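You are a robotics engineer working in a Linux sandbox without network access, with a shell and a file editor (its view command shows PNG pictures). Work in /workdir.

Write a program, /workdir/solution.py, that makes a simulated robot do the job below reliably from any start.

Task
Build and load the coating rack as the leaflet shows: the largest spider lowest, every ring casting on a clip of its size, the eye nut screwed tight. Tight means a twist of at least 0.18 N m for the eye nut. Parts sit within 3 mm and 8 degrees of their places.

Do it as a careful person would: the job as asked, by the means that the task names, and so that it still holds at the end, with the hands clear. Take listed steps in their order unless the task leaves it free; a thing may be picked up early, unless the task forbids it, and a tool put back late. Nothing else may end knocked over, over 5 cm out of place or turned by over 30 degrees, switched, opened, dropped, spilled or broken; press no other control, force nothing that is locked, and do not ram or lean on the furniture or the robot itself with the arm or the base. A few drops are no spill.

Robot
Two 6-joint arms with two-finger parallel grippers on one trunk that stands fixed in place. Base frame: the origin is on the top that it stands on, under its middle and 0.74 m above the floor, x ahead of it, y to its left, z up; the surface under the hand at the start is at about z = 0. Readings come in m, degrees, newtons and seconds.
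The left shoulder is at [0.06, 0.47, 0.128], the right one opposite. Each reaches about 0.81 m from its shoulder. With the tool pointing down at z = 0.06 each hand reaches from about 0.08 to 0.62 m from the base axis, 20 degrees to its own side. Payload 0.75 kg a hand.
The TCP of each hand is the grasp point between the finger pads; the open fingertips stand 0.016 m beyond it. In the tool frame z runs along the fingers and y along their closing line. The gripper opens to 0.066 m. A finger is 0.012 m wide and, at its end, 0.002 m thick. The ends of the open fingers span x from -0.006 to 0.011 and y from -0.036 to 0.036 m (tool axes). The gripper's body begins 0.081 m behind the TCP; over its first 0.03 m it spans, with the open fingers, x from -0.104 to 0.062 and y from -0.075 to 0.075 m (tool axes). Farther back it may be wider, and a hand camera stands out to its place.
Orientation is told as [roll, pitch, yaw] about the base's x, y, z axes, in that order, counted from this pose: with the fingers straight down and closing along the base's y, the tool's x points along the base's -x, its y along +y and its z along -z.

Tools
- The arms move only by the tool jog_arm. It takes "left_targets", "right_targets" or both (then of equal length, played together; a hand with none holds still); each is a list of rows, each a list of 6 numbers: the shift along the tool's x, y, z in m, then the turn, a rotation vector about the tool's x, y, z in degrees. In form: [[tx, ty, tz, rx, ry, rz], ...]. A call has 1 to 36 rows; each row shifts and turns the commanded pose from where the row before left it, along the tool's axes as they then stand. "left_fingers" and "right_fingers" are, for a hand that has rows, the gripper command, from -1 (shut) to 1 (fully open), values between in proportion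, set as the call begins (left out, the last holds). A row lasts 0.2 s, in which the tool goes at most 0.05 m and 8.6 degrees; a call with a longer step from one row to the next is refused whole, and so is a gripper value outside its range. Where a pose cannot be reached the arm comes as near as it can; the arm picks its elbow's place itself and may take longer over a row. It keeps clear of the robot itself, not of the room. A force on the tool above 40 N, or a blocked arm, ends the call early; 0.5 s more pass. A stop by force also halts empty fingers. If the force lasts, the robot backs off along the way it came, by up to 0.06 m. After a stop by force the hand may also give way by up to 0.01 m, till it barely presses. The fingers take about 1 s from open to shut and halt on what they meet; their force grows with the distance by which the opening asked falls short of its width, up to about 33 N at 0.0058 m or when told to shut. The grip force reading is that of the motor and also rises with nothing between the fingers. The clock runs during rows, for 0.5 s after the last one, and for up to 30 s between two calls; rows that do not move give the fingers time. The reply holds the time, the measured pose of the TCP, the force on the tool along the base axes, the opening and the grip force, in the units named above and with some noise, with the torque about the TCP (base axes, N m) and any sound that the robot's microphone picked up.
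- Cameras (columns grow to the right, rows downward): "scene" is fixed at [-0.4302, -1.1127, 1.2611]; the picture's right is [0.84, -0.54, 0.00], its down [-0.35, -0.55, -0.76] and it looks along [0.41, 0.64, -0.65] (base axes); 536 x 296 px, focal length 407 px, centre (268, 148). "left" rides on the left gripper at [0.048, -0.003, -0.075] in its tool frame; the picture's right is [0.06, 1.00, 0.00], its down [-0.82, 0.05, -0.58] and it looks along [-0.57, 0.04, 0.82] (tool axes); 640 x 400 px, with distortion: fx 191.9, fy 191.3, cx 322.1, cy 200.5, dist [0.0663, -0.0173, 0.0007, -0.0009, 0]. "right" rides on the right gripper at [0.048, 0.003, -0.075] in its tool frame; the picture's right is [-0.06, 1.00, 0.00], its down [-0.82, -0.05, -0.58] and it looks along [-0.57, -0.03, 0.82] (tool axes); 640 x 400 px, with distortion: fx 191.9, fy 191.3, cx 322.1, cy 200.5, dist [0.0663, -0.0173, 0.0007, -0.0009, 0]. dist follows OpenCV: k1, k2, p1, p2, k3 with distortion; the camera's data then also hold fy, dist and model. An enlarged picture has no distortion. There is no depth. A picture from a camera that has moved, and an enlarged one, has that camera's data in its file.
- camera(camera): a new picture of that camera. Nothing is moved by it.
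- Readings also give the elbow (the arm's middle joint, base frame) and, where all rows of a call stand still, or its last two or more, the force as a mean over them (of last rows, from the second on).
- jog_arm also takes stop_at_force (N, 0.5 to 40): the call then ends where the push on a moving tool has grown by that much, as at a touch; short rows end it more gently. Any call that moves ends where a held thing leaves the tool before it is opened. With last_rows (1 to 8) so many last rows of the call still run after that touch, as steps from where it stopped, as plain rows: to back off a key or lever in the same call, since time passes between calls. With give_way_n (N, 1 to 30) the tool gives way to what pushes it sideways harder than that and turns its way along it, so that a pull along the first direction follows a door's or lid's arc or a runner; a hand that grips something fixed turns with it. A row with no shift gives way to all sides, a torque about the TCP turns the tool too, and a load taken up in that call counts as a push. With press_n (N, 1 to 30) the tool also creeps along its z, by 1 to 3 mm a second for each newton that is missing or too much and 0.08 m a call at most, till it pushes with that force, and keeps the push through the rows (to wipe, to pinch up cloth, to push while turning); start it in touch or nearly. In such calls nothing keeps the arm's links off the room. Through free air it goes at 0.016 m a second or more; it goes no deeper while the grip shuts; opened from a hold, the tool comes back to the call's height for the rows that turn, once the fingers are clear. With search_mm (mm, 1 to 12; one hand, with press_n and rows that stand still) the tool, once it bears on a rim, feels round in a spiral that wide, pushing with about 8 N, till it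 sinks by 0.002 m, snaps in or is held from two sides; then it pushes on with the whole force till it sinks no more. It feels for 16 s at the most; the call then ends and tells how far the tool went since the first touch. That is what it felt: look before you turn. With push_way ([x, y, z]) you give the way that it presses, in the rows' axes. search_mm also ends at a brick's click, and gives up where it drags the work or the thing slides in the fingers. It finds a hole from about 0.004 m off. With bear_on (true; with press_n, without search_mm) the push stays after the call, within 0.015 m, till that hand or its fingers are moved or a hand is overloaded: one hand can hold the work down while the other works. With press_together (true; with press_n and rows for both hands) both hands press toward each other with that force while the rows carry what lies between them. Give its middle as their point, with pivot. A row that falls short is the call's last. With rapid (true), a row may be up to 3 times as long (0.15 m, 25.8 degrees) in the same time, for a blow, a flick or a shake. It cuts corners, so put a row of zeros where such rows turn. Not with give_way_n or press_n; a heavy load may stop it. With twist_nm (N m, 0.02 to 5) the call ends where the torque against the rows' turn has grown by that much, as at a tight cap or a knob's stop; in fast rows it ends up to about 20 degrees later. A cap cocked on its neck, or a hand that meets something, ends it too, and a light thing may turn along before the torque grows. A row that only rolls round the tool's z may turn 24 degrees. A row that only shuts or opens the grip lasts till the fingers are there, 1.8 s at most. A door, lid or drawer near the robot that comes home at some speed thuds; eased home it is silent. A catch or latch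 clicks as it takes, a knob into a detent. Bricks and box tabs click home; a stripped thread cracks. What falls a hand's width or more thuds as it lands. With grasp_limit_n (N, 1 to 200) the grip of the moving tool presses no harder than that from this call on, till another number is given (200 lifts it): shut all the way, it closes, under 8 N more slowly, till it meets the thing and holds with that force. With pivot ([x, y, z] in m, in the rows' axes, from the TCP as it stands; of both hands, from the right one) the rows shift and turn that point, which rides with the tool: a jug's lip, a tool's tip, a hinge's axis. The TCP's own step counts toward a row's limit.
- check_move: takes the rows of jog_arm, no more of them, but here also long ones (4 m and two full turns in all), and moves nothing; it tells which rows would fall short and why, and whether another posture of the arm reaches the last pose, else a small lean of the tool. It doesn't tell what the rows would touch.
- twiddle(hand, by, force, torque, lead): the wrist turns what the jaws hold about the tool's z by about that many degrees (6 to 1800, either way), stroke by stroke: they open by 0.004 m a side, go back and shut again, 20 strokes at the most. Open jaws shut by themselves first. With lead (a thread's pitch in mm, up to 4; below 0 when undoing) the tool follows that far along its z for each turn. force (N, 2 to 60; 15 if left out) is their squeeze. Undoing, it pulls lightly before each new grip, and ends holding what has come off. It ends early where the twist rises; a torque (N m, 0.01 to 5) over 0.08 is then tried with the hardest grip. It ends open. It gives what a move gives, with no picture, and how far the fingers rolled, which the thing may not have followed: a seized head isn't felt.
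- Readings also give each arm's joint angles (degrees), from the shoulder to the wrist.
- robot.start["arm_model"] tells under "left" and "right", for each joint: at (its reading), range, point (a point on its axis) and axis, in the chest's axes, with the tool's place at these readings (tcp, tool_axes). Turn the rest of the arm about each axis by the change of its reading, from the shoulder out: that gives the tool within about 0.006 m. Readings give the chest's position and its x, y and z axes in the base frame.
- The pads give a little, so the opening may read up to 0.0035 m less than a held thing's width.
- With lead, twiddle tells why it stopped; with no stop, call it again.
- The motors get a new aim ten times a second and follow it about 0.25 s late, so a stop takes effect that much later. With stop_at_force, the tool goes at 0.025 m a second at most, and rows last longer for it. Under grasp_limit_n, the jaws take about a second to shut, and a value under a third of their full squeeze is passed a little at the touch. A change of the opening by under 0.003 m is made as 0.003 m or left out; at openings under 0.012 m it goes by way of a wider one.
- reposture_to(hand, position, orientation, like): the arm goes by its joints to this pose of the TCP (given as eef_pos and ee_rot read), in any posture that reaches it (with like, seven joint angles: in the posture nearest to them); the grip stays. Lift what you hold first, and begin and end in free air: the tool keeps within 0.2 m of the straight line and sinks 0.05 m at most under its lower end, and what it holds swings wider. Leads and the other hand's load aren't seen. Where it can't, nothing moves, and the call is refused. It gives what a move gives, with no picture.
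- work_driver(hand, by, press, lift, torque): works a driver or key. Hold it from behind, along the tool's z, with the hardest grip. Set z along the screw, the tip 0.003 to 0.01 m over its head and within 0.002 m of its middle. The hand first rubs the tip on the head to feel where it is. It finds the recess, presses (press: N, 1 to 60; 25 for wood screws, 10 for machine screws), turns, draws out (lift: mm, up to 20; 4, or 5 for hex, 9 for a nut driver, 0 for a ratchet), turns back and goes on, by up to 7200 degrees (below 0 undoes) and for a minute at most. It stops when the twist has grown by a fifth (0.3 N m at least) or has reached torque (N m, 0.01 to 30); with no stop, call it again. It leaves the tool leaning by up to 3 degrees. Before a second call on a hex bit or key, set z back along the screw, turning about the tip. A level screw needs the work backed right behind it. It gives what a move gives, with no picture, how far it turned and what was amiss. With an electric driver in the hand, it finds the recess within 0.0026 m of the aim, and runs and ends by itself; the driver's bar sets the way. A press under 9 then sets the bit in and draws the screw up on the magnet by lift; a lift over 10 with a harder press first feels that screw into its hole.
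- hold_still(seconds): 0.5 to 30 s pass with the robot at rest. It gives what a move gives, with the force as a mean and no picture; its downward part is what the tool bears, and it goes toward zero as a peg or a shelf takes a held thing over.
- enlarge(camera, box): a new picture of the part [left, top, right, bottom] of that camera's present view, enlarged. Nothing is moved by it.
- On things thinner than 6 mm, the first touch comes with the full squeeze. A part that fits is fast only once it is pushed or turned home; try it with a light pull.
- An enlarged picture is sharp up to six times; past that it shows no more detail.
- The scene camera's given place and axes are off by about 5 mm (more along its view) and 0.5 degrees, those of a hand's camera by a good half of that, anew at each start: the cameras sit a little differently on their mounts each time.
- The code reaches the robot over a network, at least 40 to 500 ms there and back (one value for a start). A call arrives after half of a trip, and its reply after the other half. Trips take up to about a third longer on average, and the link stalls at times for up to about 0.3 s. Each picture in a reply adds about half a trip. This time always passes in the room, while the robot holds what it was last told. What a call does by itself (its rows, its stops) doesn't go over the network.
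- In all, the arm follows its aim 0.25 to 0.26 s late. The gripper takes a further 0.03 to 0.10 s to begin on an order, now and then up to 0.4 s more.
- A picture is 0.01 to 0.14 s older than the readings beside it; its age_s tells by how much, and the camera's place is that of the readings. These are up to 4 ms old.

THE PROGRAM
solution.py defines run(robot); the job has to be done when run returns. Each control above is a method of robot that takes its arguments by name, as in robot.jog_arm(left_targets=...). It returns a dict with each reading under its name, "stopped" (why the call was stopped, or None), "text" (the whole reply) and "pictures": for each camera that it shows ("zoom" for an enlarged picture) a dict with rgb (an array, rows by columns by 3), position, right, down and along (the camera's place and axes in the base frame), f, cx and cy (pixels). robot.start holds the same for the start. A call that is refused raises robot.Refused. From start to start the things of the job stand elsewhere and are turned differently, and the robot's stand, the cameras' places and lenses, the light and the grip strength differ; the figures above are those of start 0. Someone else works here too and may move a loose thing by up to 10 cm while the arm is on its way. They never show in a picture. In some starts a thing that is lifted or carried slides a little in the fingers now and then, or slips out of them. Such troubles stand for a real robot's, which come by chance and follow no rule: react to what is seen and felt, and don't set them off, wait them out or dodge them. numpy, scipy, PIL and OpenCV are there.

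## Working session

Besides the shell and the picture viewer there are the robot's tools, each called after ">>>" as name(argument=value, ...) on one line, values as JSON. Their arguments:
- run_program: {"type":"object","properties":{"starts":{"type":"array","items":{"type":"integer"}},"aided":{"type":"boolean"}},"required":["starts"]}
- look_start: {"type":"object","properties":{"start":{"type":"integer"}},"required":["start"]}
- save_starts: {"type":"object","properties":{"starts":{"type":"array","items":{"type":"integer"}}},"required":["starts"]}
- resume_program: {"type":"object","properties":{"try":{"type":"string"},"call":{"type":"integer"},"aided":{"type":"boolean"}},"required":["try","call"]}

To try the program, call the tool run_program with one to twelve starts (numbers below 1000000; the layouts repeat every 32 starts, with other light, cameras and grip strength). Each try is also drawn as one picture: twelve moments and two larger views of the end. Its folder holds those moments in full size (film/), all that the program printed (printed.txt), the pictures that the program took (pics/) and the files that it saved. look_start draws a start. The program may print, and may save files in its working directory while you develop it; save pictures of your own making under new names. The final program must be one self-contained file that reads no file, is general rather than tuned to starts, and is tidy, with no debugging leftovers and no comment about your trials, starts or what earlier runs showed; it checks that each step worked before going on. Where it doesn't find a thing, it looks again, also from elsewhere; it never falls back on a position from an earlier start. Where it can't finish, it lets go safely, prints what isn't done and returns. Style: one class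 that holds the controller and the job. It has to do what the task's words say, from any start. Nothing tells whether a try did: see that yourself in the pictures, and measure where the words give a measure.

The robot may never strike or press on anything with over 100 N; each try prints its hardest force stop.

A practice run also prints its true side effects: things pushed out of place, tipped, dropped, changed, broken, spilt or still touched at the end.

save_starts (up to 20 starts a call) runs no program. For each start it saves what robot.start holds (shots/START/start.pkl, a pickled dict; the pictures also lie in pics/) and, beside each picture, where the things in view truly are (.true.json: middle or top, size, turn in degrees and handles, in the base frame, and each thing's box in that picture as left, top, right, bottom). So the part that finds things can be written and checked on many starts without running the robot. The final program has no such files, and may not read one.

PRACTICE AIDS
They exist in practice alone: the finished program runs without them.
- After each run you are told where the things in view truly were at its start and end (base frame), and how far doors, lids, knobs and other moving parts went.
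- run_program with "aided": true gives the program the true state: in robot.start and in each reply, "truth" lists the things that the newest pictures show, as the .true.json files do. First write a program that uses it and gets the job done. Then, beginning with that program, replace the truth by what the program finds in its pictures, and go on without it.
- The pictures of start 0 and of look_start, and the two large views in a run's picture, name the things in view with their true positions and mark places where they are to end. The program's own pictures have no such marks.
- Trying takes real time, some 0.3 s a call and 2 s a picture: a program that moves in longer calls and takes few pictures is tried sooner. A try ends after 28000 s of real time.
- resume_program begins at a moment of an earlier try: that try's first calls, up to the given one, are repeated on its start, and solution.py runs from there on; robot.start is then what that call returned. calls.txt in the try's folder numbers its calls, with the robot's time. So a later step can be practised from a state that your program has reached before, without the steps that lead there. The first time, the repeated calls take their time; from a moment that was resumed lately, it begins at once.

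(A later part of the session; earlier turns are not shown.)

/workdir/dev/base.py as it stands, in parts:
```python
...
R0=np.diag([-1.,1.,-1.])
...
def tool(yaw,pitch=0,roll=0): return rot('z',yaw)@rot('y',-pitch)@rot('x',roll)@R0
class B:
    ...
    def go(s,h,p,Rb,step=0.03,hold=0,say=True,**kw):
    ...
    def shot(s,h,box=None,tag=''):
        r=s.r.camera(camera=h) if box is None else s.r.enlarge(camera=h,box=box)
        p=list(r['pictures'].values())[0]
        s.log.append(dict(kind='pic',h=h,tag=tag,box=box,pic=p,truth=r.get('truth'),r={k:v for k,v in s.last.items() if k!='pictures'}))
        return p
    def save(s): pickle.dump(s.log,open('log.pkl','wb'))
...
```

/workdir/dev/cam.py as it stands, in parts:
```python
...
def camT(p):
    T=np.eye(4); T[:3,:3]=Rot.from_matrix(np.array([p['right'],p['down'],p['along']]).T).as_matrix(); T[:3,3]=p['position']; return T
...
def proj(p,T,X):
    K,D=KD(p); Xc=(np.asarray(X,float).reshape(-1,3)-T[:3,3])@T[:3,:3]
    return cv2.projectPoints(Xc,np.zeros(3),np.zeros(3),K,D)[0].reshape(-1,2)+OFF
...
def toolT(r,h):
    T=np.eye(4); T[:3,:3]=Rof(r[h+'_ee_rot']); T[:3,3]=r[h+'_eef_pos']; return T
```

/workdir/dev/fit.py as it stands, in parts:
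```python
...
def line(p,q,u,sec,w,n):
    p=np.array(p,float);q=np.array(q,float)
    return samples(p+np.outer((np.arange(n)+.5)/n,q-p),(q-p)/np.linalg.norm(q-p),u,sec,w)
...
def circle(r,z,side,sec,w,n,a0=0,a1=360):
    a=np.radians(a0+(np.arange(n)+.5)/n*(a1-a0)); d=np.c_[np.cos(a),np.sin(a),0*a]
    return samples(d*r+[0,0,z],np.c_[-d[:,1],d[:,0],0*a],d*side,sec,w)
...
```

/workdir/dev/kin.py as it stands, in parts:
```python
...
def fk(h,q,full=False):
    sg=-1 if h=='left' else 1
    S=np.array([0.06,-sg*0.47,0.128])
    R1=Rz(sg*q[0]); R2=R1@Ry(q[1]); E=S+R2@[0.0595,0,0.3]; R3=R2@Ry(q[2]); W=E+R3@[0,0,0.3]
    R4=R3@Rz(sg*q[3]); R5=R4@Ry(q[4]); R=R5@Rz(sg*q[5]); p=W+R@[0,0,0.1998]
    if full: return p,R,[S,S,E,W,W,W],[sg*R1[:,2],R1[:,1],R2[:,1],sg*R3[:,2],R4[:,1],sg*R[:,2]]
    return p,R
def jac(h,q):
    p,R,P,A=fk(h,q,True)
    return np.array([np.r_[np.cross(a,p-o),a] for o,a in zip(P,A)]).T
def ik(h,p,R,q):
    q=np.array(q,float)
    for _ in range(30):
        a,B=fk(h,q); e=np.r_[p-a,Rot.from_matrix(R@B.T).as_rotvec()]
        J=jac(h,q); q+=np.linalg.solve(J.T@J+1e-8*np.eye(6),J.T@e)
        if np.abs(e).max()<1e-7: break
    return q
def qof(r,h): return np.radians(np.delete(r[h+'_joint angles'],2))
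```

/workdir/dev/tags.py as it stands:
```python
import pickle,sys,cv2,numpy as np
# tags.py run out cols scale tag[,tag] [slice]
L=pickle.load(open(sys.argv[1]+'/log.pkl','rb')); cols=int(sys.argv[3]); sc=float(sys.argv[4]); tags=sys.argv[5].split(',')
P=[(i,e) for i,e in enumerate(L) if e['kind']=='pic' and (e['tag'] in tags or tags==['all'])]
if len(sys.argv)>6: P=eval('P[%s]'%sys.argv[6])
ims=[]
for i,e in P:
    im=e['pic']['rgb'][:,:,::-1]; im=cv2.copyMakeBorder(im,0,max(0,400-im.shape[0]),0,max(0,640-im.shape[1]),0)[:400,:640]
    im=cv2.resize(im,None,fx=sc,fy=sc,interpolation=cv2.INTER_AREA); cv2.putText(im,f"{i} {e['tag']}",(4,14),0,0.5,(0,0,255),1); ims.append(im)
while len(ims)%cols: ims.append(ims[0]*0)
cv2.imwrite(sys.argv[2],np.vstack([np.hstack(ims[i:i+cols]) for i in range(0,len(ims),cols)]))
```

View /workdir/view/a.png

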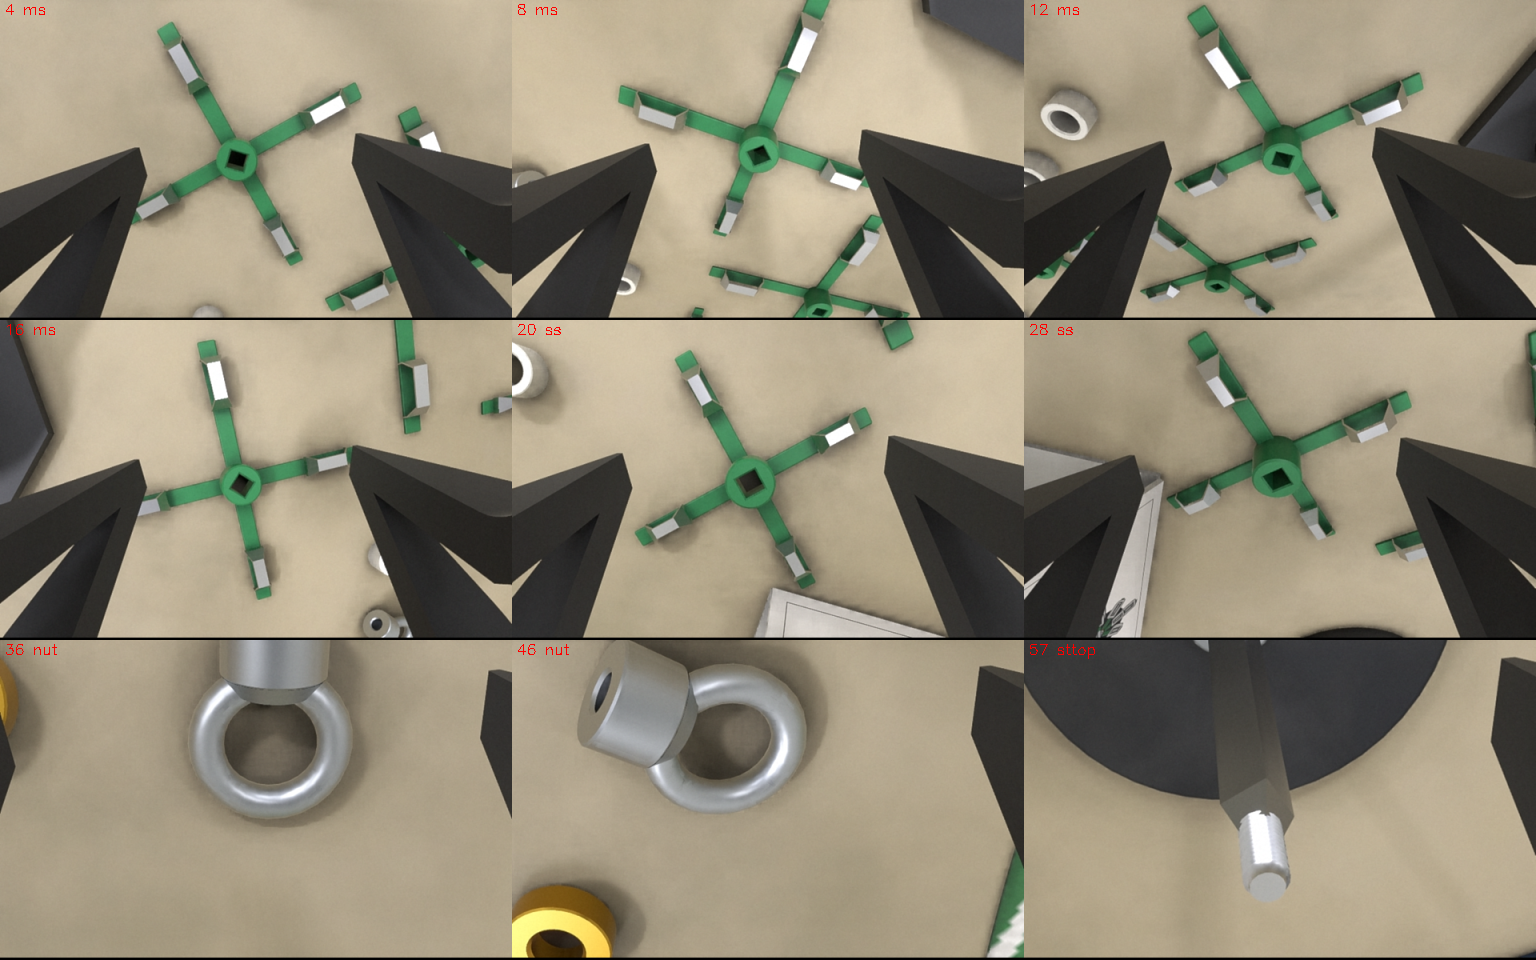

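View /workdir/view/b.png

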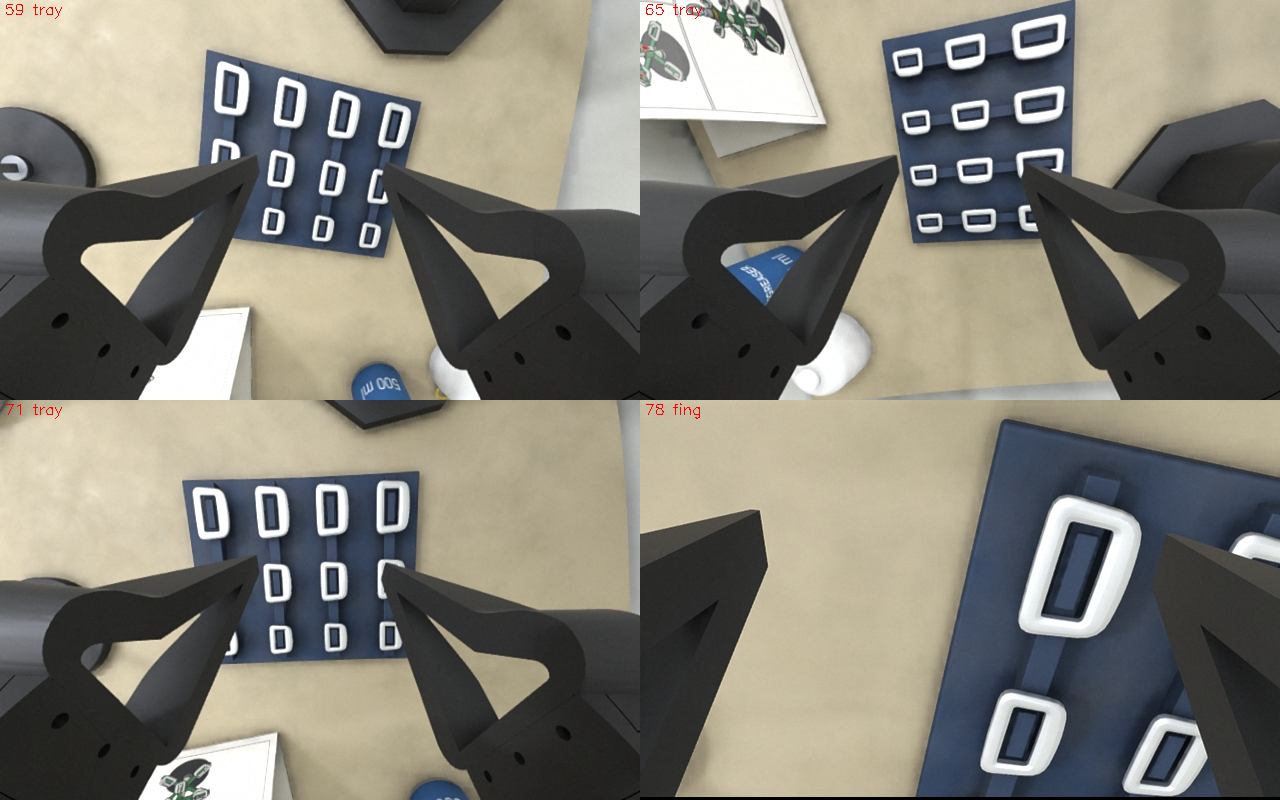

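```bash
cd /workdir; ls runs/*/pics | head -150; cat dev/sheet.py; cat dev/fing.py
```

```text
runs/002_start1/pics:
000_left.json
000_left.png
000_right.json
000_right.png
000_scene.json
000_scene.png

runs/004_start11/pics:
000_left.json
000_left.png
000_right.json
000_right.png
000_scene.json
000_scene.png
001_zoom.json
001_zoom.png
002_zoom.json
002_zoom.png
003_zoom.json
003_zoom.png
004_zoom.json
004_zoom.png
005_zoom.json
005_zoom.png
007_left.json
007_left.png
008_zoom.json
008_zoom.png

runs/005_start11/pics:
000_left.json
000_left.png
000_right.json
000_right.png
000_scene.json
000_scene.png
002_left.json
002_left.png
003_zoom.json
003_zoom.png
005_left.json
005_left.png
006_zoom.json
006_zoom.png
010_right.json
010_right.png
011_zoom.json
011_zoom.png
013_right.json
013_right.png
014_zoom.json
014_zoom.png
017_right.json
017_right.png
018_zoom.json
018_zoom.png
020_right.json
020_right.png
021_zoom.json
021_zoom.png
025_right.json
025_right.png
026_zoom.json
026_zoom.png
030_right.json
030_right.png
031_zoom.json
031_zoom.png
033_zoom.json
033_zoom.png
034_zoom.json
034_zoom.png
035_zoom.json
035_zoom.png
036_zoom.json
036_zoom.png
037_zoom.json
037_zoom.png
038_zoom.json
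038_zoom.png
039_zoom.json
039_zoom.png
040_zoom.json
040_zoom.png

runs/006_start1/pics:
000_left.json
000_left.png
000_right.json
000_right.png
000_scene.json
000_scene.png
005_left.json
005_left.png
007_left.json
007_left.png
009_left.json
009_left.png
012_left.json
012_left.png
014_left.json
014_left.png
017_left.json
017_left.png
020_left.json
020_left.png
023_left.json
023_left.png
025_left.json
025_left.png
028_left.json
028_left.png
030_left.json
030_left.png
033_left.json
033_left.png
036_left.json
036_left.png
039_left.json
039_left.png
041_left.json
041_left.png
044_left.json
044_left.png
046_left.json
046_left.png
049_left.json
049_left.png
051_left.json
051_left.png
054_left.json
054_left.png
056_left.json
056_left.png
059_left.json
059_left.png
061_left.json
061_left.png
064_left.json
064_left.png
066_left.json
066_left.png
069_left.json
069_left.png
071_left.json
071_left.png
074_left.json
074_left.png
076_left.json
import sys,cv2,numpy as np,glob,os
# usage: sheet.py out cols scale files...
out=sys.argv[1]; cols=int(sys.argv[2]); sc=float(sys.argv[3]); fs=sys.argv[4:]
ims=[]
for f in fs:
    im=cv2.imread(f); 
    im=cv2.resize(im,None,fx=sc,fy=sc,interpolation=cv2.INTER_CUBIC if sc>1 else cv2.INTER_AREA)
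    cv2.putText(im,os.path.basename(f),(4,14),0,0.5,(0,0,255),1); ims.append(im)
H=max(i.shape[0] for i in ims); W=max(i.shape[1] for i in ims)
ims=[cv2.copyMakeBorder(i,0,H-i.shape[0],0,W-i.shape[1],0) for i in ims]
while len(ims)%cols: ims.append(ims[0]*0)
cv2.imwrite(out,np.vstack([np.hstack(ims[i:i+cols]) for i in range(0,len(ims),cols)]))
import pickle, numpy as np, cv2
from scipy.spatial.transform import Rotation as Rot
np.set_printoptions(precision=4,suppress=True,linewidth=150)
for h in ('left','right'):
  tiles=[];PP=[];RR=[]
  for s in range(32):
    d=pickle.load(open(f'shots/{s}/start.pkl','rb'))
    p=d['pictures'][h]
    Rt=Rot.from_euler('xyz',d[h+'_ee_rot'],degrees=True).as_matrix()@np.diag([-1,1,-1.])
    pos=Rt.T@(p['position']-d[h+'_eef_pos']); PP.append(pos); RR.append(Rt.T@np.array([p['right'],p['down'],p['along']]).T)
    t=cv2.resize(p['rgb'][140:200,230:410,::-1],None,fx=2,fy=2,interpolation=cv2.INTER_CUBIC)
    cv2.line(t,(0,40),(360,40),(0,0,255));cv2.line(t,(56,0),(56,120),(0,0,255));cv2.line(t,(310,0),(310,120),(0,0,255))
    cv2.putText(t,f'{s} {pos[0]*1e3:.1f} {pos[1]*1e3:.1f} {pos[2]*1e3:.1f}',(80,110),0,0.5,(0,0,255),1)
    tiles.append(t)
  print(h,np.mean(PP,0),np.std(PP,0)); M=Rot.from_matrix(RR).mean(); print(M.as_matrix().T, np.degrees((M.inv()*Rot.from_matrix(RR)).as_rotvec()).std(0))
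  cv2.imwrite(f'view/{h}.png',np.vstack([np.hstack(tiles[i:i+4]) for i in range(0,32,4)]))
```

```bash
cd /workdir; python3 dev/sheet.py view/a.png 3 0.8 runs/005_start11/pics/03[1-9]_zoom.png
```

```text
(no output)
```

View /workdir/view/a.png

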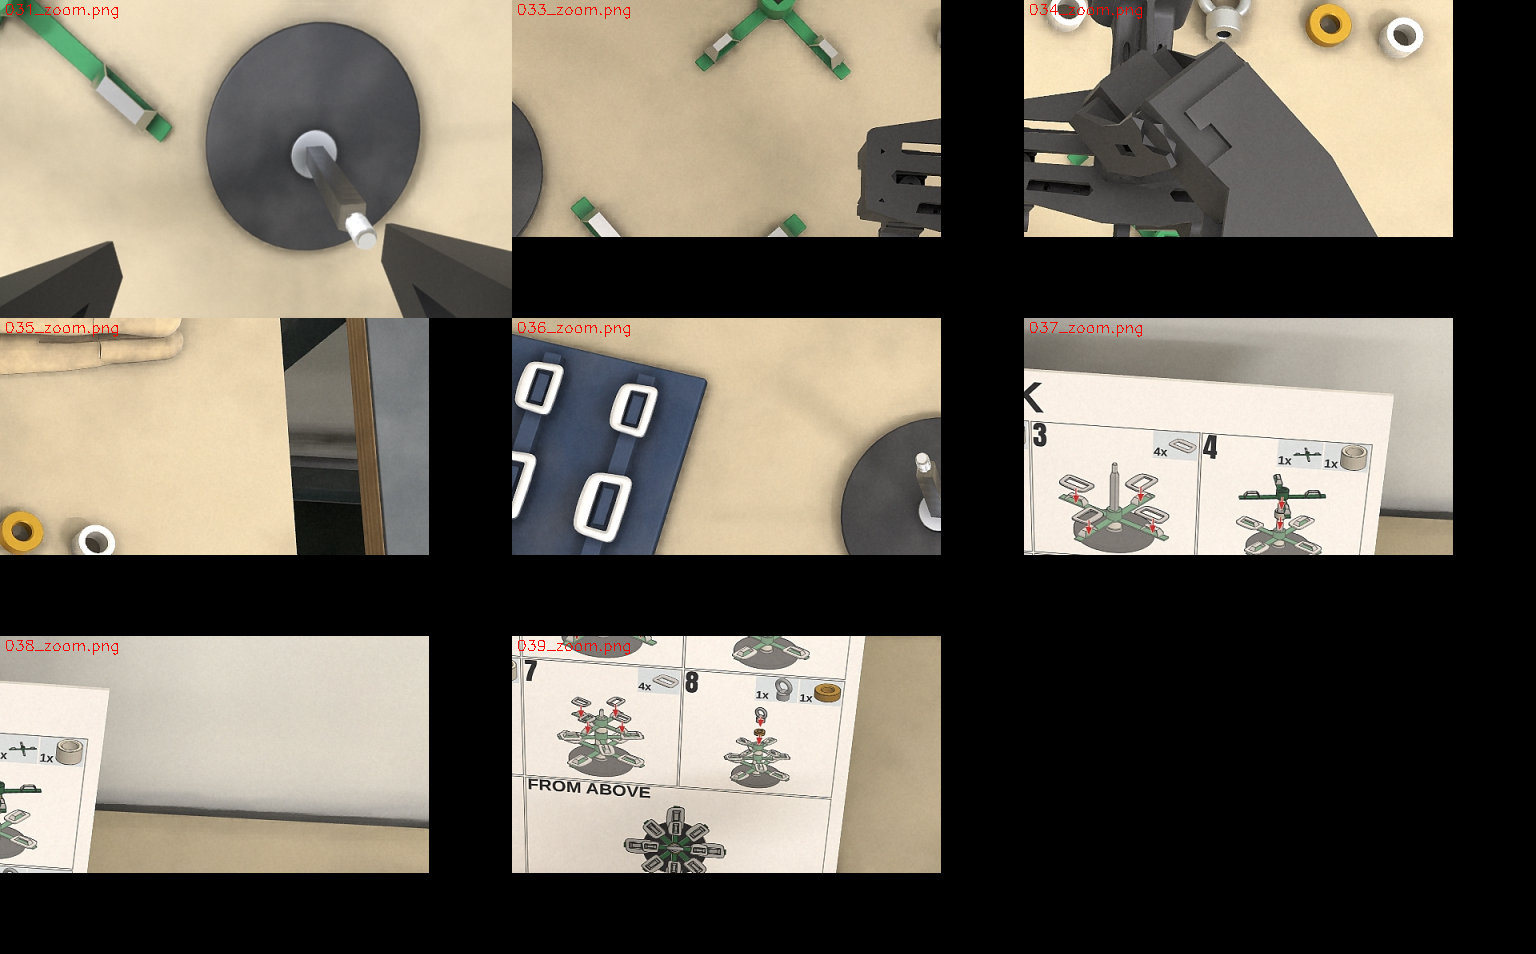

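```bash
cd /workdir; cat > dev/p1.py <<'E'
def run(robot):
    b=B(robot); rng=np.random.default_rng(0)
    h='left'
    b.go(h,[0.33,0.17,0.25],tool(-35,45),hold=3,say=False); b.shot(h,tag='leaf')
    b.go(h,[0.42,0.08,0.2],tool(-20,75),hold=3,say=False); b.shot(h,tag='leaf')
    for x in (120,280,440):
        for y in (20,120,220): b.shot(h,box=[x,y,x+160,y+100],tag='leafz')
    b.go(h,[0.3,0.25,0.2],tool(-20,0),hold=3,say=False)
    print(b.last['text'])
    def gq(q,tag,hold=3):
        b.go(h,*fk(h,q),hold=hold,say=False); b.log[-1].update(tag=tag,qc=q.copy())
    def rq(q,tag):
        p,R=fk(h,q)
        b.last=robot.reposture_to(hand=h,position=[float(v) for v in p],orientation=[float(v) for v in Rot.from_matrix(R@R0).as_euler('xyz',degrees=True)],like=[float(v) for v in np.insert(np.degrees(q),2,0)])
        b.cmd[h]=(p,R); b.log.append(dict(kind='move',h=h,tag=tag,qc=q.copy(),cmd=b.cmd[h],r={k:v for k,v in b.last.items() if k!='pictures'}))
    for P in ([0.3,0.25,0.12],[0.2,0.02,0.1],[0.25,0.45,0.1]):
        b.go(h,P,tool(-20,0),hold=3,say=False)
        q0=ik(h,*b.cmd[h],qof(b.last,h))
        try:
            rq(q0,'rep'); print(b.last['text'])
            for i in range(20): rq(q0+np.radians(rng.uniform(-1.2,1.2,6)),'rep')
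        except robot.Refused as e: print('refused',e)
        for i in range(30): gq(q0+np.radians(rng.uniform(-1.2,1.2,6)),'rand')
        q=q0.copy()
        for i in range(30):
            q=q+np.radians(0.08)*np.array([1,1,-1,1,1,1])*(1 if i<20 else -3); gq(q,'ramp')
    b.save()
E
cat dev/base.py dev/kin.py dev/p1.py > solution.py
```

```text
(no output)
```

>>> run_program(starts=[11], aided=true)

```text
start 11: the program ran to its end; ended at 335 s after 260 calls; force stops 0; side effects: none; picture: runs/009_start11/film.png
truly, at the start (base frame, m): spacer middle [0.427, -0.327, 0.008], turned -91.0 degrees; large spider middle [0.285, -0.225, 0.01], turned -45.0 degrees; large ring casting middle [0.255, 0.439, 0.023], turned -10.0 degrees; large ring casting middle [0.243, 0.374, 0.023], turned -10.0 degrees; large ring casting middle [0.232, 0.309, 0.023], turned -10.0 degrees; large ring casting middle [0.221, 0.244, 0.023], turned -10.0 degrees; spacer middle [0.395, -0.383, 0.008], turned -90.0 degrees; medium spider middle [0.27, -0.395, 0.01], turned -45.0 degrees; medium ring casting middle [0.332, 0.426, 0.023], turned -10.0 degrees; medium ring casting middle [0.32, 0.361, 0.023], turned -10.0 degrees; medium ring casting middle [0.309, 0.296, 0.023], turned -10.0 degrees; medium ring casting middle [0.298, 0.231, 0.023], turned -10.0 degrees; spacer middle [0.422, -0.55, 0.008], turned 75.0 degrees; small spider middle [0.445, -0.205, 0.01], turned -45.0 degrees; small ring casting middle [0.399, 0.414, 0.023], turned -10.0 degrees; small ring casting middle [0.387, 0.349, 0.023], turned -10.0 degrees
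truly, at the end (base frame, m): spacer middle [0.427, -0.327, 0.008], turned -91.0 degrees; large spider middle [0.285, -0.225, 0.01], turned -45.0 degrees; large ring casting middle [0.255, 0.439, 0.023], turned -10.0 degrees; large ring casting middle [0.243, 0.374, 0.023], turned -10.0 degrees; large ring casting middle [0.232, 0.309, 0.023], turned -10.0 degrees; large ring casting middle [0.221, 0.244, 0.023], turned -10.0 degrees; spacer middle [0.395, -0.383, 0.008], turned -90.0 degrees; medium spider middle [0.27, -0.395, 0.01], turned -45.0 degrees; medium ring casting middle [0.332, 0.426, 0.023], turned -10.0 degrees; medium ring casting middle [0.32, 0.361, 0.023], turned -10.0 degrees; medium ring casting middle [0.309, 0.296, 0.023], turned -10.0 degrees; medium ring casting middle [0.298, 0.231, 0.023], turned -10.0 degrees; spacer middle [0.422, -0.55, 0.008], turned 75.0 degrees; small spider middle [0.445, -0.205, 0.01], turned -45.0 degrees; small ring casting middle [0.399, 0.414, 0.023], turned -10.0 degrees; small ring casting middle [0.387, 0.349, 0.023], turned -10.0 degrees
[0.5, 0.4, 0.6]
right_mean force: [0.72, 0.82, 0.73]
right_torque: [-0.04, 0.0, -0.02]
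right_gripper_width: 0.0659
right_finger_force: 0.1
right_joint angles: [51.5, 14.8, 0.0, 64.3, 0.0, 101.8, 51.2]
right_elbow: [0.1431, -0.3649, 0.4029]
left joints allow a turn about the tool's z of: [190.0, -150.0]
chest position: [-0.0001, -0.0, 0.1279]
chest axes: [[1.0, 0.0, 0.0], [0.0, 1.0, 0.0], [0.0, 0.0, 1.0]]
time_s: 13.1
left_eef_pos: [0.2991, 0.2503, 0.1189]
left_ee_rot: [0.0, 0.2, -20.1]
left_wrist_force: [0.5, 0.5, 1.0]
left_torque: [-0.04, -0.02, -0.02]
left_gripper_width: 0.0659
left_finger_force: 0.2
left_joint angles: [42.5, -2.4, 0.0, 114.2, 0.1, 68.4, 22.4]
left_elbow: [0.095, 0.438, 0.4299]
right_eef_pos: [0.325, -0.1367, 0.26]
right_ee_rot: [-0.6, 0.4, 0.3]
right_wrist_force: [0.5, 1.0, 0.7]
right_torque: [-0.04, 0.03, 0.01]
right_gripper_width: 0.0659
right_finger_force: 0.1
right_joint angles: [51.5, 14.7, 0.0, 64.3, 0.0, 101.7, 51.2]
right_elbow: [0.1431, -0.3649, 0.4029]
chest position: [-0.0001, -0.0, 0.1279]
chest axes: [[1.0, 0.0, 0.0], [0.0, 1.0, 0.0], [0.0, 0.0, 1.0]]
time_s: 121.3
left_eef_pos: [0.1987, 0.0238, 0.093]
left_ee_rot: [0.6, 0.5, -20.0]
left_wrist_force: [-0.9, 2.9, -0.5]
left_torque: [-0.07, -0.01, -0.03]
left_gripper_width: 0.0659
left_finger_force: 0.2
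left_joint angles: [72.7, 25.2, 0.0, 80.6, 0.1, 75.0, 52.6]
left_elbow: [0.1138, 0.2969, 0.374]
right_eef_pos: [0.3249, -0.1368, 0.2603]
right_ee_rot: [-0.6, 0.3, 0.3]
right_wrist_force: [-0.6, -0.4, 1.0]
right_torque: [0.0, 0.0, 0.04]
right_gripper_width: 0.0659
right_finger_force: 0.0
right_joint angles: [51.5, 14.6, 0.0, 64.4, -0.1, 101.6, 51.2]
right_elbow: [0.143, -0.3659, 0.4031]
chest position: [-0.0001, -0.0, 0.1279]
chest axes: [[1.0, 0.0, 0.0], [0.0, 1.0, 0.0], [0.0, 0.0, 1.0]]
time_s: 230.9
left_eef_pos: [0.2493, 0.4503, 0.0969]
left_ee_rot: [-0.2, 0.4, -20.1]
left_wrist_force: [0.8, -0.5, -0.3]
left_torque: [0.01, -0.07, 0.0]
left_gripper_width: 0.0659
left_finger_force: 0.0
left_joint angles: [5.8, -26.4, 0.0, 141.4, 0.1, 65.5, -14.5]
left_elbow: [-0.02, 0.4777, 0.4231]
right_eef_pos: [0.3249, -0.1368, 0.2604]
right_ee_rot: [-0.6, 0.3, 0.3]
right_wrist_force: [-0.5, -0.6, 0.3]
right_torque: [-0.01, -0.01, 0.02]
right_gripper_width: 0.0659
right_finger_force: 0.0
right_joint angles: [51.5, 14.6, 0.0, 64.4, -0.1, 101.6, 51.2]
right_elbow: [0.143, -0.3659, 0.4031]
chest position: [-0.0001, -0.0, 0.1279]
chest axes: [[1.0, 0.0, 0.0], [0.0, 1.0, 0.0], [0.0, 0.0, 1.0]]
```

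```bash
cd /workdir; python3 dev/tags.py runs/009_start11 view/a.png 3 0.8 leaf,leafz; cat > dev/m1.py <<'E'
import pickle,sys; sys.path.insert(0,'dev')
from cam import *
np.set_printoptions(precision=2,suppress=True,linewidth=170)
L=pickle.load(open('runs/009_start11/log.pkl','rb')); h='left'
E=[e for e in L if 'qc' in e]
prev=None
import cv2
W=250
im=np.full((W*3,W*6,3),255,np.uint8)
for i,e in enumerate(E):
    T=toolT(e['r'],h); q=ik(h,T[:3,3],T[:3,:3],qof(e['r'],h)); e['q']=q
    blk=i//81
    if prev is not None and i%81:
        x=np.degrees(e['qc']-prev['q']); y=np.degrees(q-prev['q'])
        for j in range(6):
            col={'rep':(0,0,255),'rand':(255,0,0),'ramp':(0,160,0)}[e['tag']]
            cv2.circle(im,(int(j*W+W/2+x[j]*50),int(blk*W+W/2-(x[j]-y[j])*120)),2,col,-1)
    prev=e
for j in range(6):
    cv2.line(im,(j*W,0),(j*W,3*W),0); cv2.line(im,(j*W+W//2,0),(j*W+W//2,3*W),(200,200,200))
for k in range(3):
    cv2.line(im,(0,k*W),(6*W,k*W),0); cv2.line(im,(0,k*W+W//2),(6*W,k*W+W//2),(200,200,200))
cv2.imwrite('view/b.png',im)
E
python3 dev/m1.py
```

```text
(no output)
```

View /workdir/view/a.png

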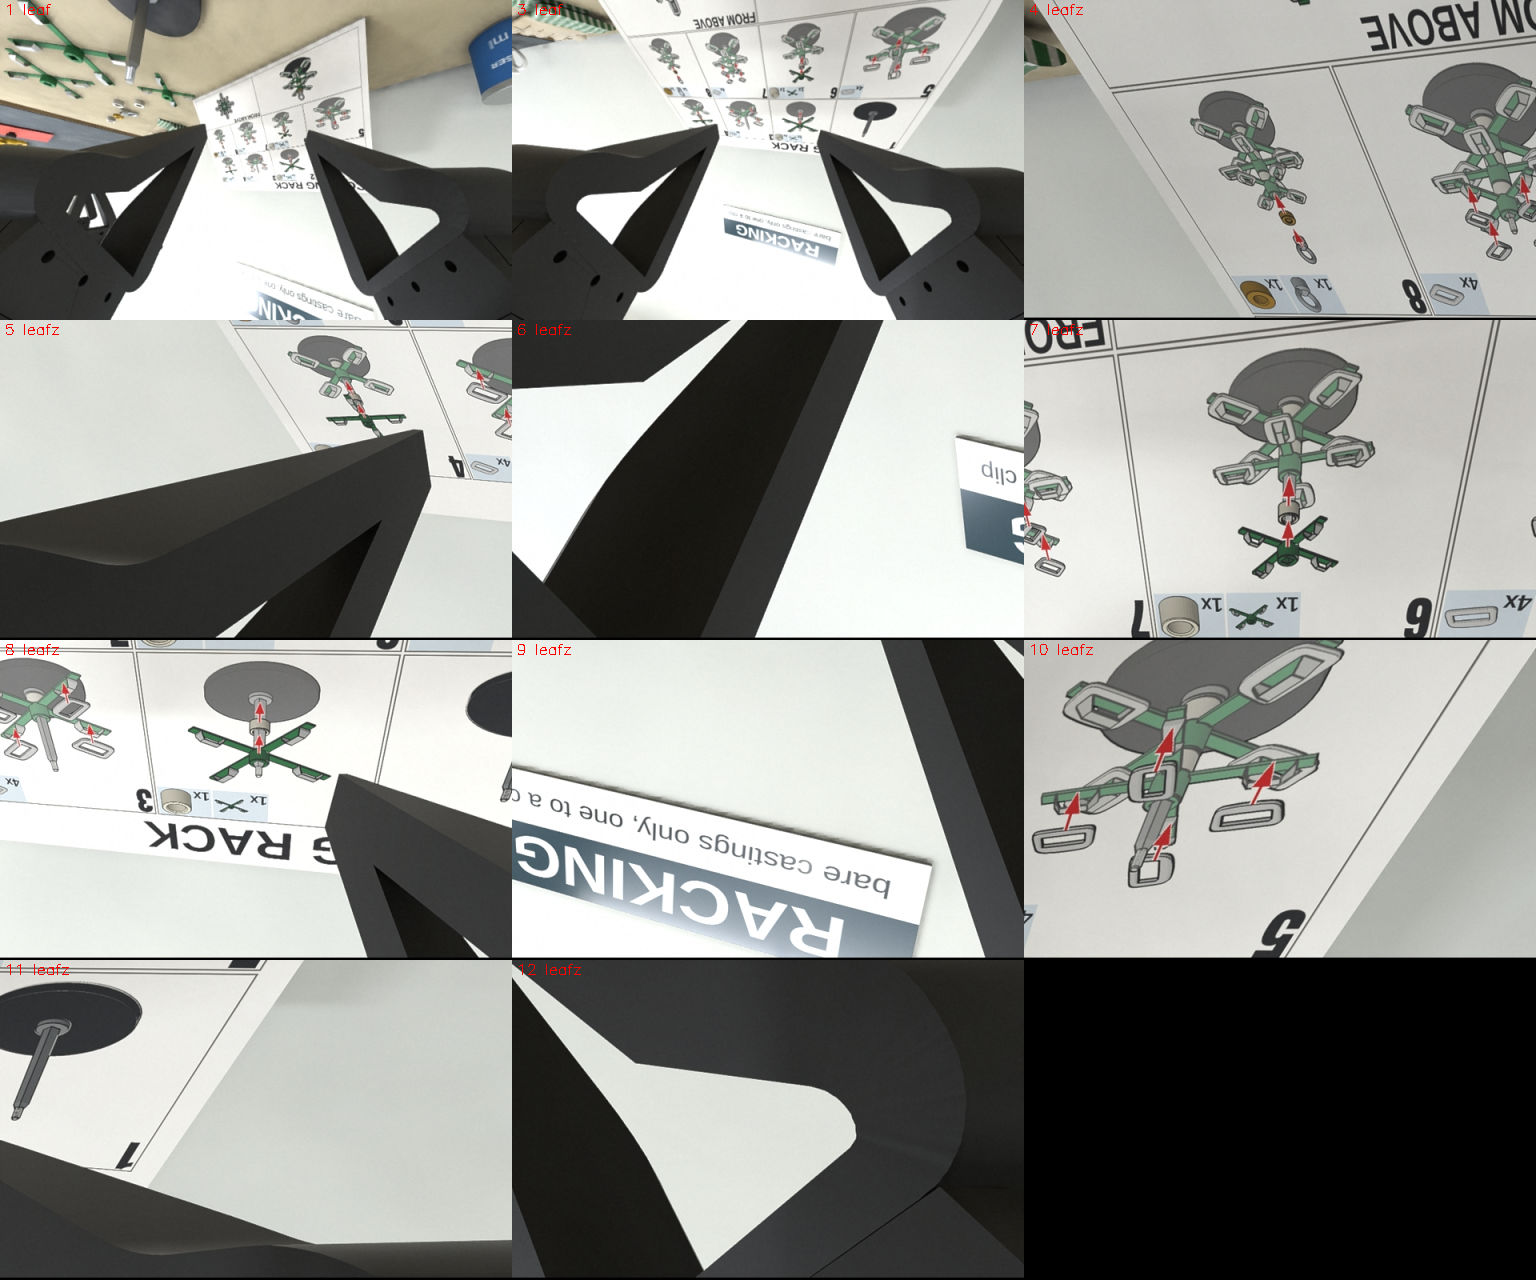

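View /workdir/view/b.png

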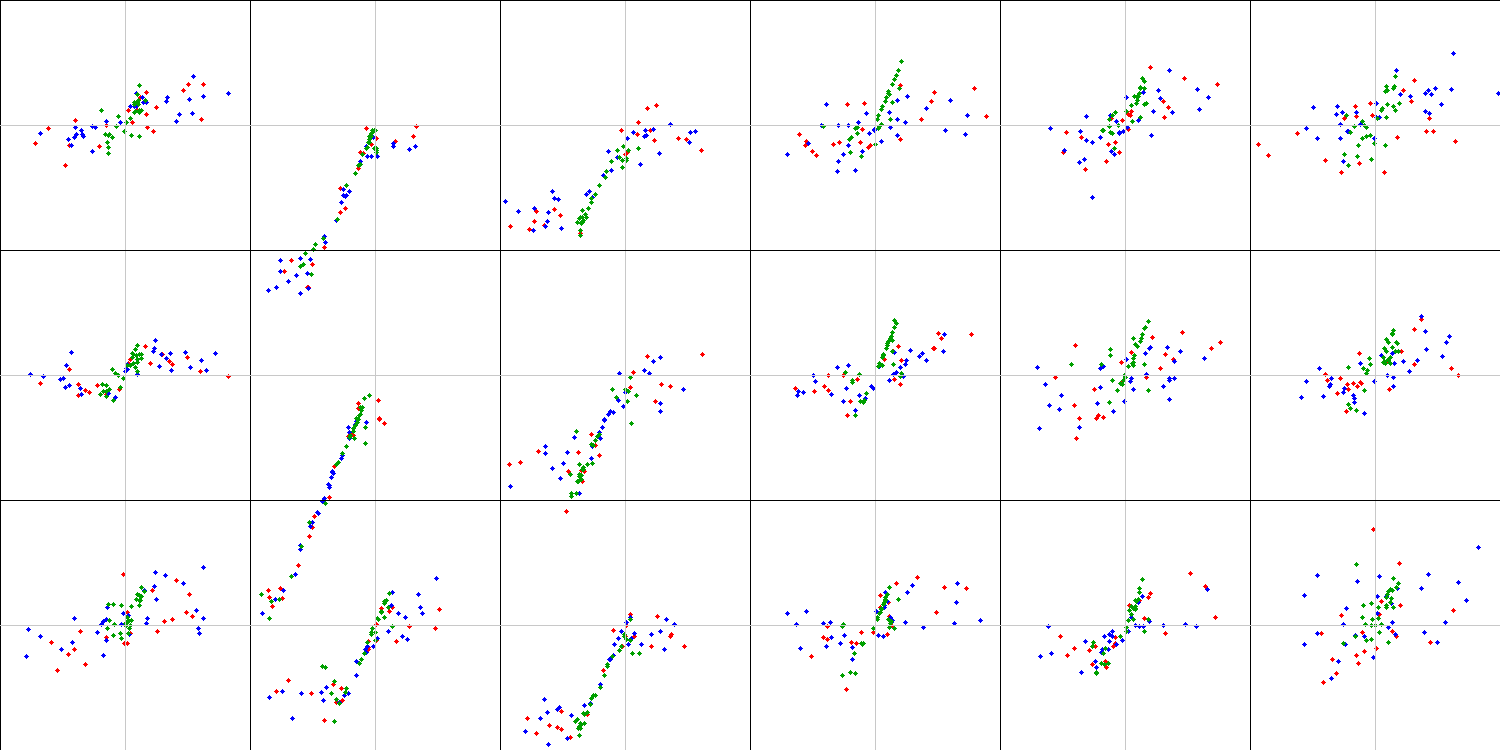

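```bash
cd /workdir; cat >> dev/m1.py <<'E'
lag=np.array([e['qc']-e['q'] for e in E]); 
print([k for k in E[-1]['r'] if 'left' in k])
tau=np.array([jac(h,e['q']).T@np.r_[e['r'].get('left_mean force',e['r']['left_wrist_force']),e['r']['left_torque']] for e in E])
for blk in range(3):
    s=slice(blk*81,blk*81+81)
    print('q',np.degrees(E[blk*81]['q']))
    for j in range(6):
        A=np.c_[lag[s,j],np.ones(81)]; c,*_=np.linalg.lstsq(A,tau[s,j],rcond=None); print(j,c,'res',np.std(tau[s,j]-A@c).round(3),'sd',tau[s,j].std().round(3))
    dq=np.diff([e['q'] for e in E[s]],axis=0); lg=lag[s][1:]
    for j in range(6):
        up=dq[:,j]>np.radians(.25); dn=dq[:,j]<-np.radians(.25)
        print(j,'up',np.degrees([lg[up,j].mean(),lg[up,j].std()]),'dn',np.degrees([lg[dn,j].mean(),lg[dn,j].std()]))
E
python3 dev/m1.py; python3 - <<'E'
import sys; sys.path.insert(0,'/workdir/dev')
import json,glob,numpy as np
for s in range(32):
    seen={}
    for f in glob.glob(f'/workdir/shots/{s}/pics/*.true.json'):
        for t in json.load(open(f))['things']:
            seen[(t['name'],tuple(t['centre']))]=t
    o=[f"{k[0][:7]}({k[1][0]:.2f},{k[1][1]:.2f})" for k in sorted(seen) if 'ring' not in k[0]]
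    R=np.array([k[1] for k in seen if 'ring' in k[0]])
    print(s,' '.join(o),'rings',R[:,:2].min(0),R[:,:2].max(0))
E
```

```text
['left_eef_pos', 'left_ee_rot', 'left_wrist_force', 'left_mean force', 'left_torque', 'left_gripper_width', 'left_finger_force', 'left_joint angles', 'left_elbow', "left joints allow a turn about the tool's z of"]
q [ 42.53  -2.41 114.23   0.08  68.36  22.4 ]
0 [-7.79  0.01] res 0.094 sd 0.097
1 [-8.79 -0.06] res 0.185 sd 0.198
2 [-77.83  -0.63] res 0.278 sd 0.504
3 [-8.02 -0.  ] res 0.061 sd 0.067
4 [ 6.51 -0.03] res 0.271 sd 0.272
5 [-1.01 -0.  ] res 0.022 sd 0.022
0 up [0.16 0.14] dn [-0.08  0.1 ]
1 up [-0.16  0.07] dn [-1.21  0.1 ]
2 up [-0.13  0.13] dn [-0.75  0.1 ]
3 up [0.07 0.13] dn [-0.09  0.14]
4 up [0.2  0.13] dn [-0.08  0.14]
5 up [0.14 0.21] dn [-0.04  0.15]
q [72.72 25.13 80.64  0.04 75.01 52.71]
0 [-10.31   0.02] res 0.128 sd 0.13
1 [-9.22 -0.04] res 0.238 sd 0.255
2 [-68.18  -0.47] res 0.321 sd 0.518
3 [0.78 0.  ] res 0.054 sd 0.054
4 [15.23  0.04] res 0.35 sd 0.355
5 [-0.57 -0.  ] res 0.018 sd 0.018
0 up [0.13 0.07] dn [-0.06  0.09]
1 up [-0.38  0.11] dn [-1.87  0.07]
2 up [-0.08  0.17] dn [-0.71  0.12]
3 up [0.12 0.13] dn [-0.08  0.08]
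4 up [0.08 0.15] dn [-0.11  0.22]
5 up [0.16 0.17] dn [-0.07  0.11]
q [  5.84 -26.42 141.35   0.1   65.51 -14.3 ]
0 [-3.32  0.  ] res 0.061 sd 0.062
1 [-0.82  0.02] res 0.124 sd 0.124
2 [-60.56  -0.47] res 0.209 sd 0.41
3 [-8.28 -0.  ] res 0.058 sd 0.064
4 [-4.68 -0.03] res 0.21 sd 0.211
5 [ 0.59 -0.  ] res 0.021 sd 0.021
0 up [0.16 0.17] dn [-0.05  0.18]
1 up [0.05 0.14] dn [-0.53  0.1 ]
2 up [-0.1   0.09] dn [-0.79  0.1 ]
3 up [0.11 0.15] dn [-0.07  0.1 ]
4 up [0.08 0.15] dn [-0.2  0.1]
5 up [0.09 0.22] dn [0.03 0.31]
0 large s(0.22,-0.09) medium (0.20,-0.27) small s(0.41,-0.04) spacer(0.42,-0.25) spacer(0.43,-0.30) spacer(0.45,-0.17) rings [0.206 0.3  ] [0.357 0.51 ]
1 large s(0.28,-0.17) medium (0.27,-0.35) small s(0.45,-0.15) spacer(0.43,-0.42) spacer(0.49,-0.43) spacer(0.60,-0.21) rings [0.21  0.266] [0.361 0.476]
2 brass c(0.58,-0.28) eye nut(0.49,-0.53) large s(0.28,-0.28) medium (0.26,-0.49) small s(0.44,-0.26) spacer(0.43,-0.55) spacer(0.44,-0.40) spacer(0.47,-0.45) rings [0.217 0.099] [0.344 0.344]
3 large s(0.28,-0.17) medium (0.27,-0.34) small s(0.45,-0.15) spacer(0.45,-0.41) spacer(0.46,-0.33) spacer(0.47,-0.28) rings [0.231 0.212] [0.388 0.435]
4 large s(0.28,-0.38) medium (0.27,-0.55) small s(0.47,-0.35) spacer(0.44,-0.49) spacer(0.44,-0.54) spacer(0.47,-0.61) rings [0.132 0.039] [0.293 0.282]
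5 large s(0.28,-0.28) medium (0.27,-0.45) small s(0.52,-0.24) spacer(0.44,-0.49) spacer(0.45,-0.55) spacer(0.46,-0.38) rings [0.174 0.09 ] [0.331 0.315]
6 large s(0.28,-0.28) medium (0.25,-0.55) small s(0.45,-0.26) spacer(0.40,-0.40) spacer(0.48,-0.55) spacer(0.58,-0.38) rings [0.136 0.154] [0.353 0.367]
7 large s(0.28,-0.38) medium (0.24,-0.53) small s(0.45,-0.35) spacer(0.41,-0.50) spacer(0.44,-0.63) spacer(0.47,-0.59) rings [0.117 0.025] [0.274 0.227]
8 large s(0.28,-0.07) medium (0.23,-0.27) small s(0.45,-0.06) spacer(0.33,-0.42) spacer(0.48,-0.31) spacer(0.58,-0.16) rings [0.217 0.39 ] [0.364 0.588]
9 large s(0.28,-0.17) medium (0.24,-0.37) small s(0.45,-0.15) spacer(0.37,-0.53) spacer(0.40,-0.33) spacer(0.49,-0.29) rings [0.241 0.251] [0.441 0.463]
10 large s(0.28,-0.17) medium (0.27,-0.35) small s(0.45,-0.15) spacer(0.41,-0.36) spacer(0.46,-0.40) spacer(0.49,-0.45) rings [0.225 0.269] [0.38 0.49]
11 large s(0.28,-0.23) medium (0.27,-0.40) small s(0.45,-0.20) spacer(0.40,-0.38) spacer(0.42,-0.55) spacer(0.43,-0.33) rings [0.221 0.231] [0.399 0.439]
12 large s(0.28,-0.07) medium (0.24,-0.28) small s(0.44,-0.06) spacer(0.40,-0.35) spacer(0.48,-0.34) spacer(0.67,-0.12) rings [0.195 0.334] [0.362 0.54 ]
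13 large s(0.28,-0.37) medium (0.28,-0.57) small s(0.45,-0.35) spacer(0.44,-0.16) spacer(0.46,-0.54) spacer(0.46,-0.71) rings [0.127 0.087] [0.335 0.3  ]
14 large s(0.27,-0.27) medium (0.25,-0.56) small s(0.45,-0.26) spacer(0.40,-0.46) spacer(0.46,-0.44) spacer(0.46,0.01) rings [0.184 0.106] [0.356 0.313]
15 large s(0.28,-0.23) medium (0.24,-0.44) small s(0.45,-0.20) spacer(0.41,0.03) spacer(0.48,-0.40) spacer(0.59,-0.20) rings [0.261 0.167] [0.407 0.365]
16 large s(0.28,-0.07) medium (0.21,-0.26) small s(0.45,-0.06) spacer(0.39,-0.29) spacer(0.39,-0.18) spacer(0.44,-0.26) rings [0.2   0.354] [0.423 0.565]
17 large s(0.28,-0.07) medium (0.24,-0.27) small s(0.45,-0.06) spacer(0.40,-0.20) spacer(0.40,-0.36) spacer(0.48,-0.28) rings [0.219 0.346] [0.369 0.552]
18 large s(0.23,-0.18) medium (0.27,-0.34) small s(0.45,-0.15) spacer(0.40,-0.30) spacer(0.42,-0.41) spacer(0.47,-0.29) rings [0.221 0.304] [0.41  0.516]
19 large s(0.28,-0.07) medium (0.14,-0.26) small s(0.45,-0.06) spacer(0.38,-0.26) spacer(0.39,-0.35) rings [0.223 0.36 ] [0.409 0.598]
20 large s(0.28,-0.23) medium (0.27,-0.40) small s(0.45,-0.20) spacer(0.40,-0.34) spacer(0.46,-0.45) spacer(0.46,-0.41) rings [0.245 0.202] [0.402 0.427]
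21 large s(0.28,-0.07) medium (0.21,-0.26) small s(0.45,-0.06) spacer(0.38,-0.28) spacer(0.42,-0.19) spacer(0.48,-0.34) rings [0.271 0.327] [0.424 0.543]
22 large s(0.28,-0.23) medium (0.26,-0.44) small s(0.45,-0.20) spacer(0.41,-0.48) spacer(0.42,-0.34) spacer(0.47,-0.50) rings [0.258 0.166] [0.406 0.367]
23 large s(0.28,-0.17) medium (0.24,-0.32) small s(0.45,-0.15) spacer(0.41,-0.29) spacer(0.47,-0.44) spacer(0.64,-0.23) rings [0.213 0.203] [0.359 0.403]
24 large s(0.28,-0.28) medium (0.27,-0.45) small s(0.45,-0.26) spacer(0.40,-0.39) spacer(0.48,-0.55) spacer(0.50,-0.38) rings [0.112 0.127] [0.328 0.339]
25 large s(0.28,-0.20) medium (0.27,-0.34) small s(0.39,-0.13) spacer(0.44,-0.39) spacer(0.47,-0.27) spacer(0.56,-0.20) rings [0.185 0.238] [0.413 0.448]
26 large s(0.28,-0.17) medium (0.27,-0.34) small s(0.45,-0.15) spacer(0.42,-0.47) spacer(0.52,-0.28) rings [0.218 0.227] [0.433 0.44 ]
27 large s(0.28,-0.38) medium (0.24,-0.59) small s(0.45,-0.35) spacer(0.40,-0.53) spacer(0.49,-0.57) rings [0.16  0.085] [0.332 0.293]
28 large s(0.28,-0.28) medium (0.27,-0.45) small s(0.45,-0.26) spacer(0.43,-0.38) spacer(0.43,-0.49) spacer(0.49,-0.53) rings [0.159 0.098] [0.314 0.317]
29 large s(0.28,-0.17) medium (0.25,-0.37) small s(0.45,-0.15) spacer(0.42,-0.45) spacer(0.49,-0.33) spacer(0.57,-0.28) rings [0.258 0.291] [0.413 0.509]
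30 large s(0.28,-0.07) medium (0.21,-0.27) small s(0.45,-0.06) spacer(0.37,-0.36) spacer(0.42,-0.19) spacer(0.43,-0.36) rings [0.213 0.378] [0.37  0.605]
31 large s(0.28,-0.07) medium (0.20,-0.28) small s(0.59,-0.07) spacer(0.39,-0.25) spacer(0.41,-0.29) spacer(0.47,-0.05) rings [0.265 0.336] [0.425 0.542]
```

```bash
cd /workdir; python3 - <<'E'
import cv2,numpy as np,pickle,sys
sys.path.insert(0,'dev')
from cam import *
ims=[]
for s in (12,13,14,15,31,8,23,2,4):
    d=pickle.load(open(f'shots/{s}/start.pkl','rb')); p=d['pictures']['scene']
    im=cv2.resize(p['rgb'][:,:,::-1],None,fx=1,fy=1)
    c=proj(p,camT(p),[0.42,0,0.05])[0]
    M=np.array([[2.2,0,260-2.2*c[0]],[0,2.2,190-2.2*c[1]]]); im=cv2.warpAffine(im,M,(520,380),flags=cv2.INTER_CUBIC)
    cv2.putText(im,str(s),(4,20),0,0.7,(0,0,255),2); ims.append(im)
cv2.imwrite('view/a.png',np.vstack([np.hstack(ims[i:i+3]) for i in (0,3,6)]))
E
```

```text
(no output)
```

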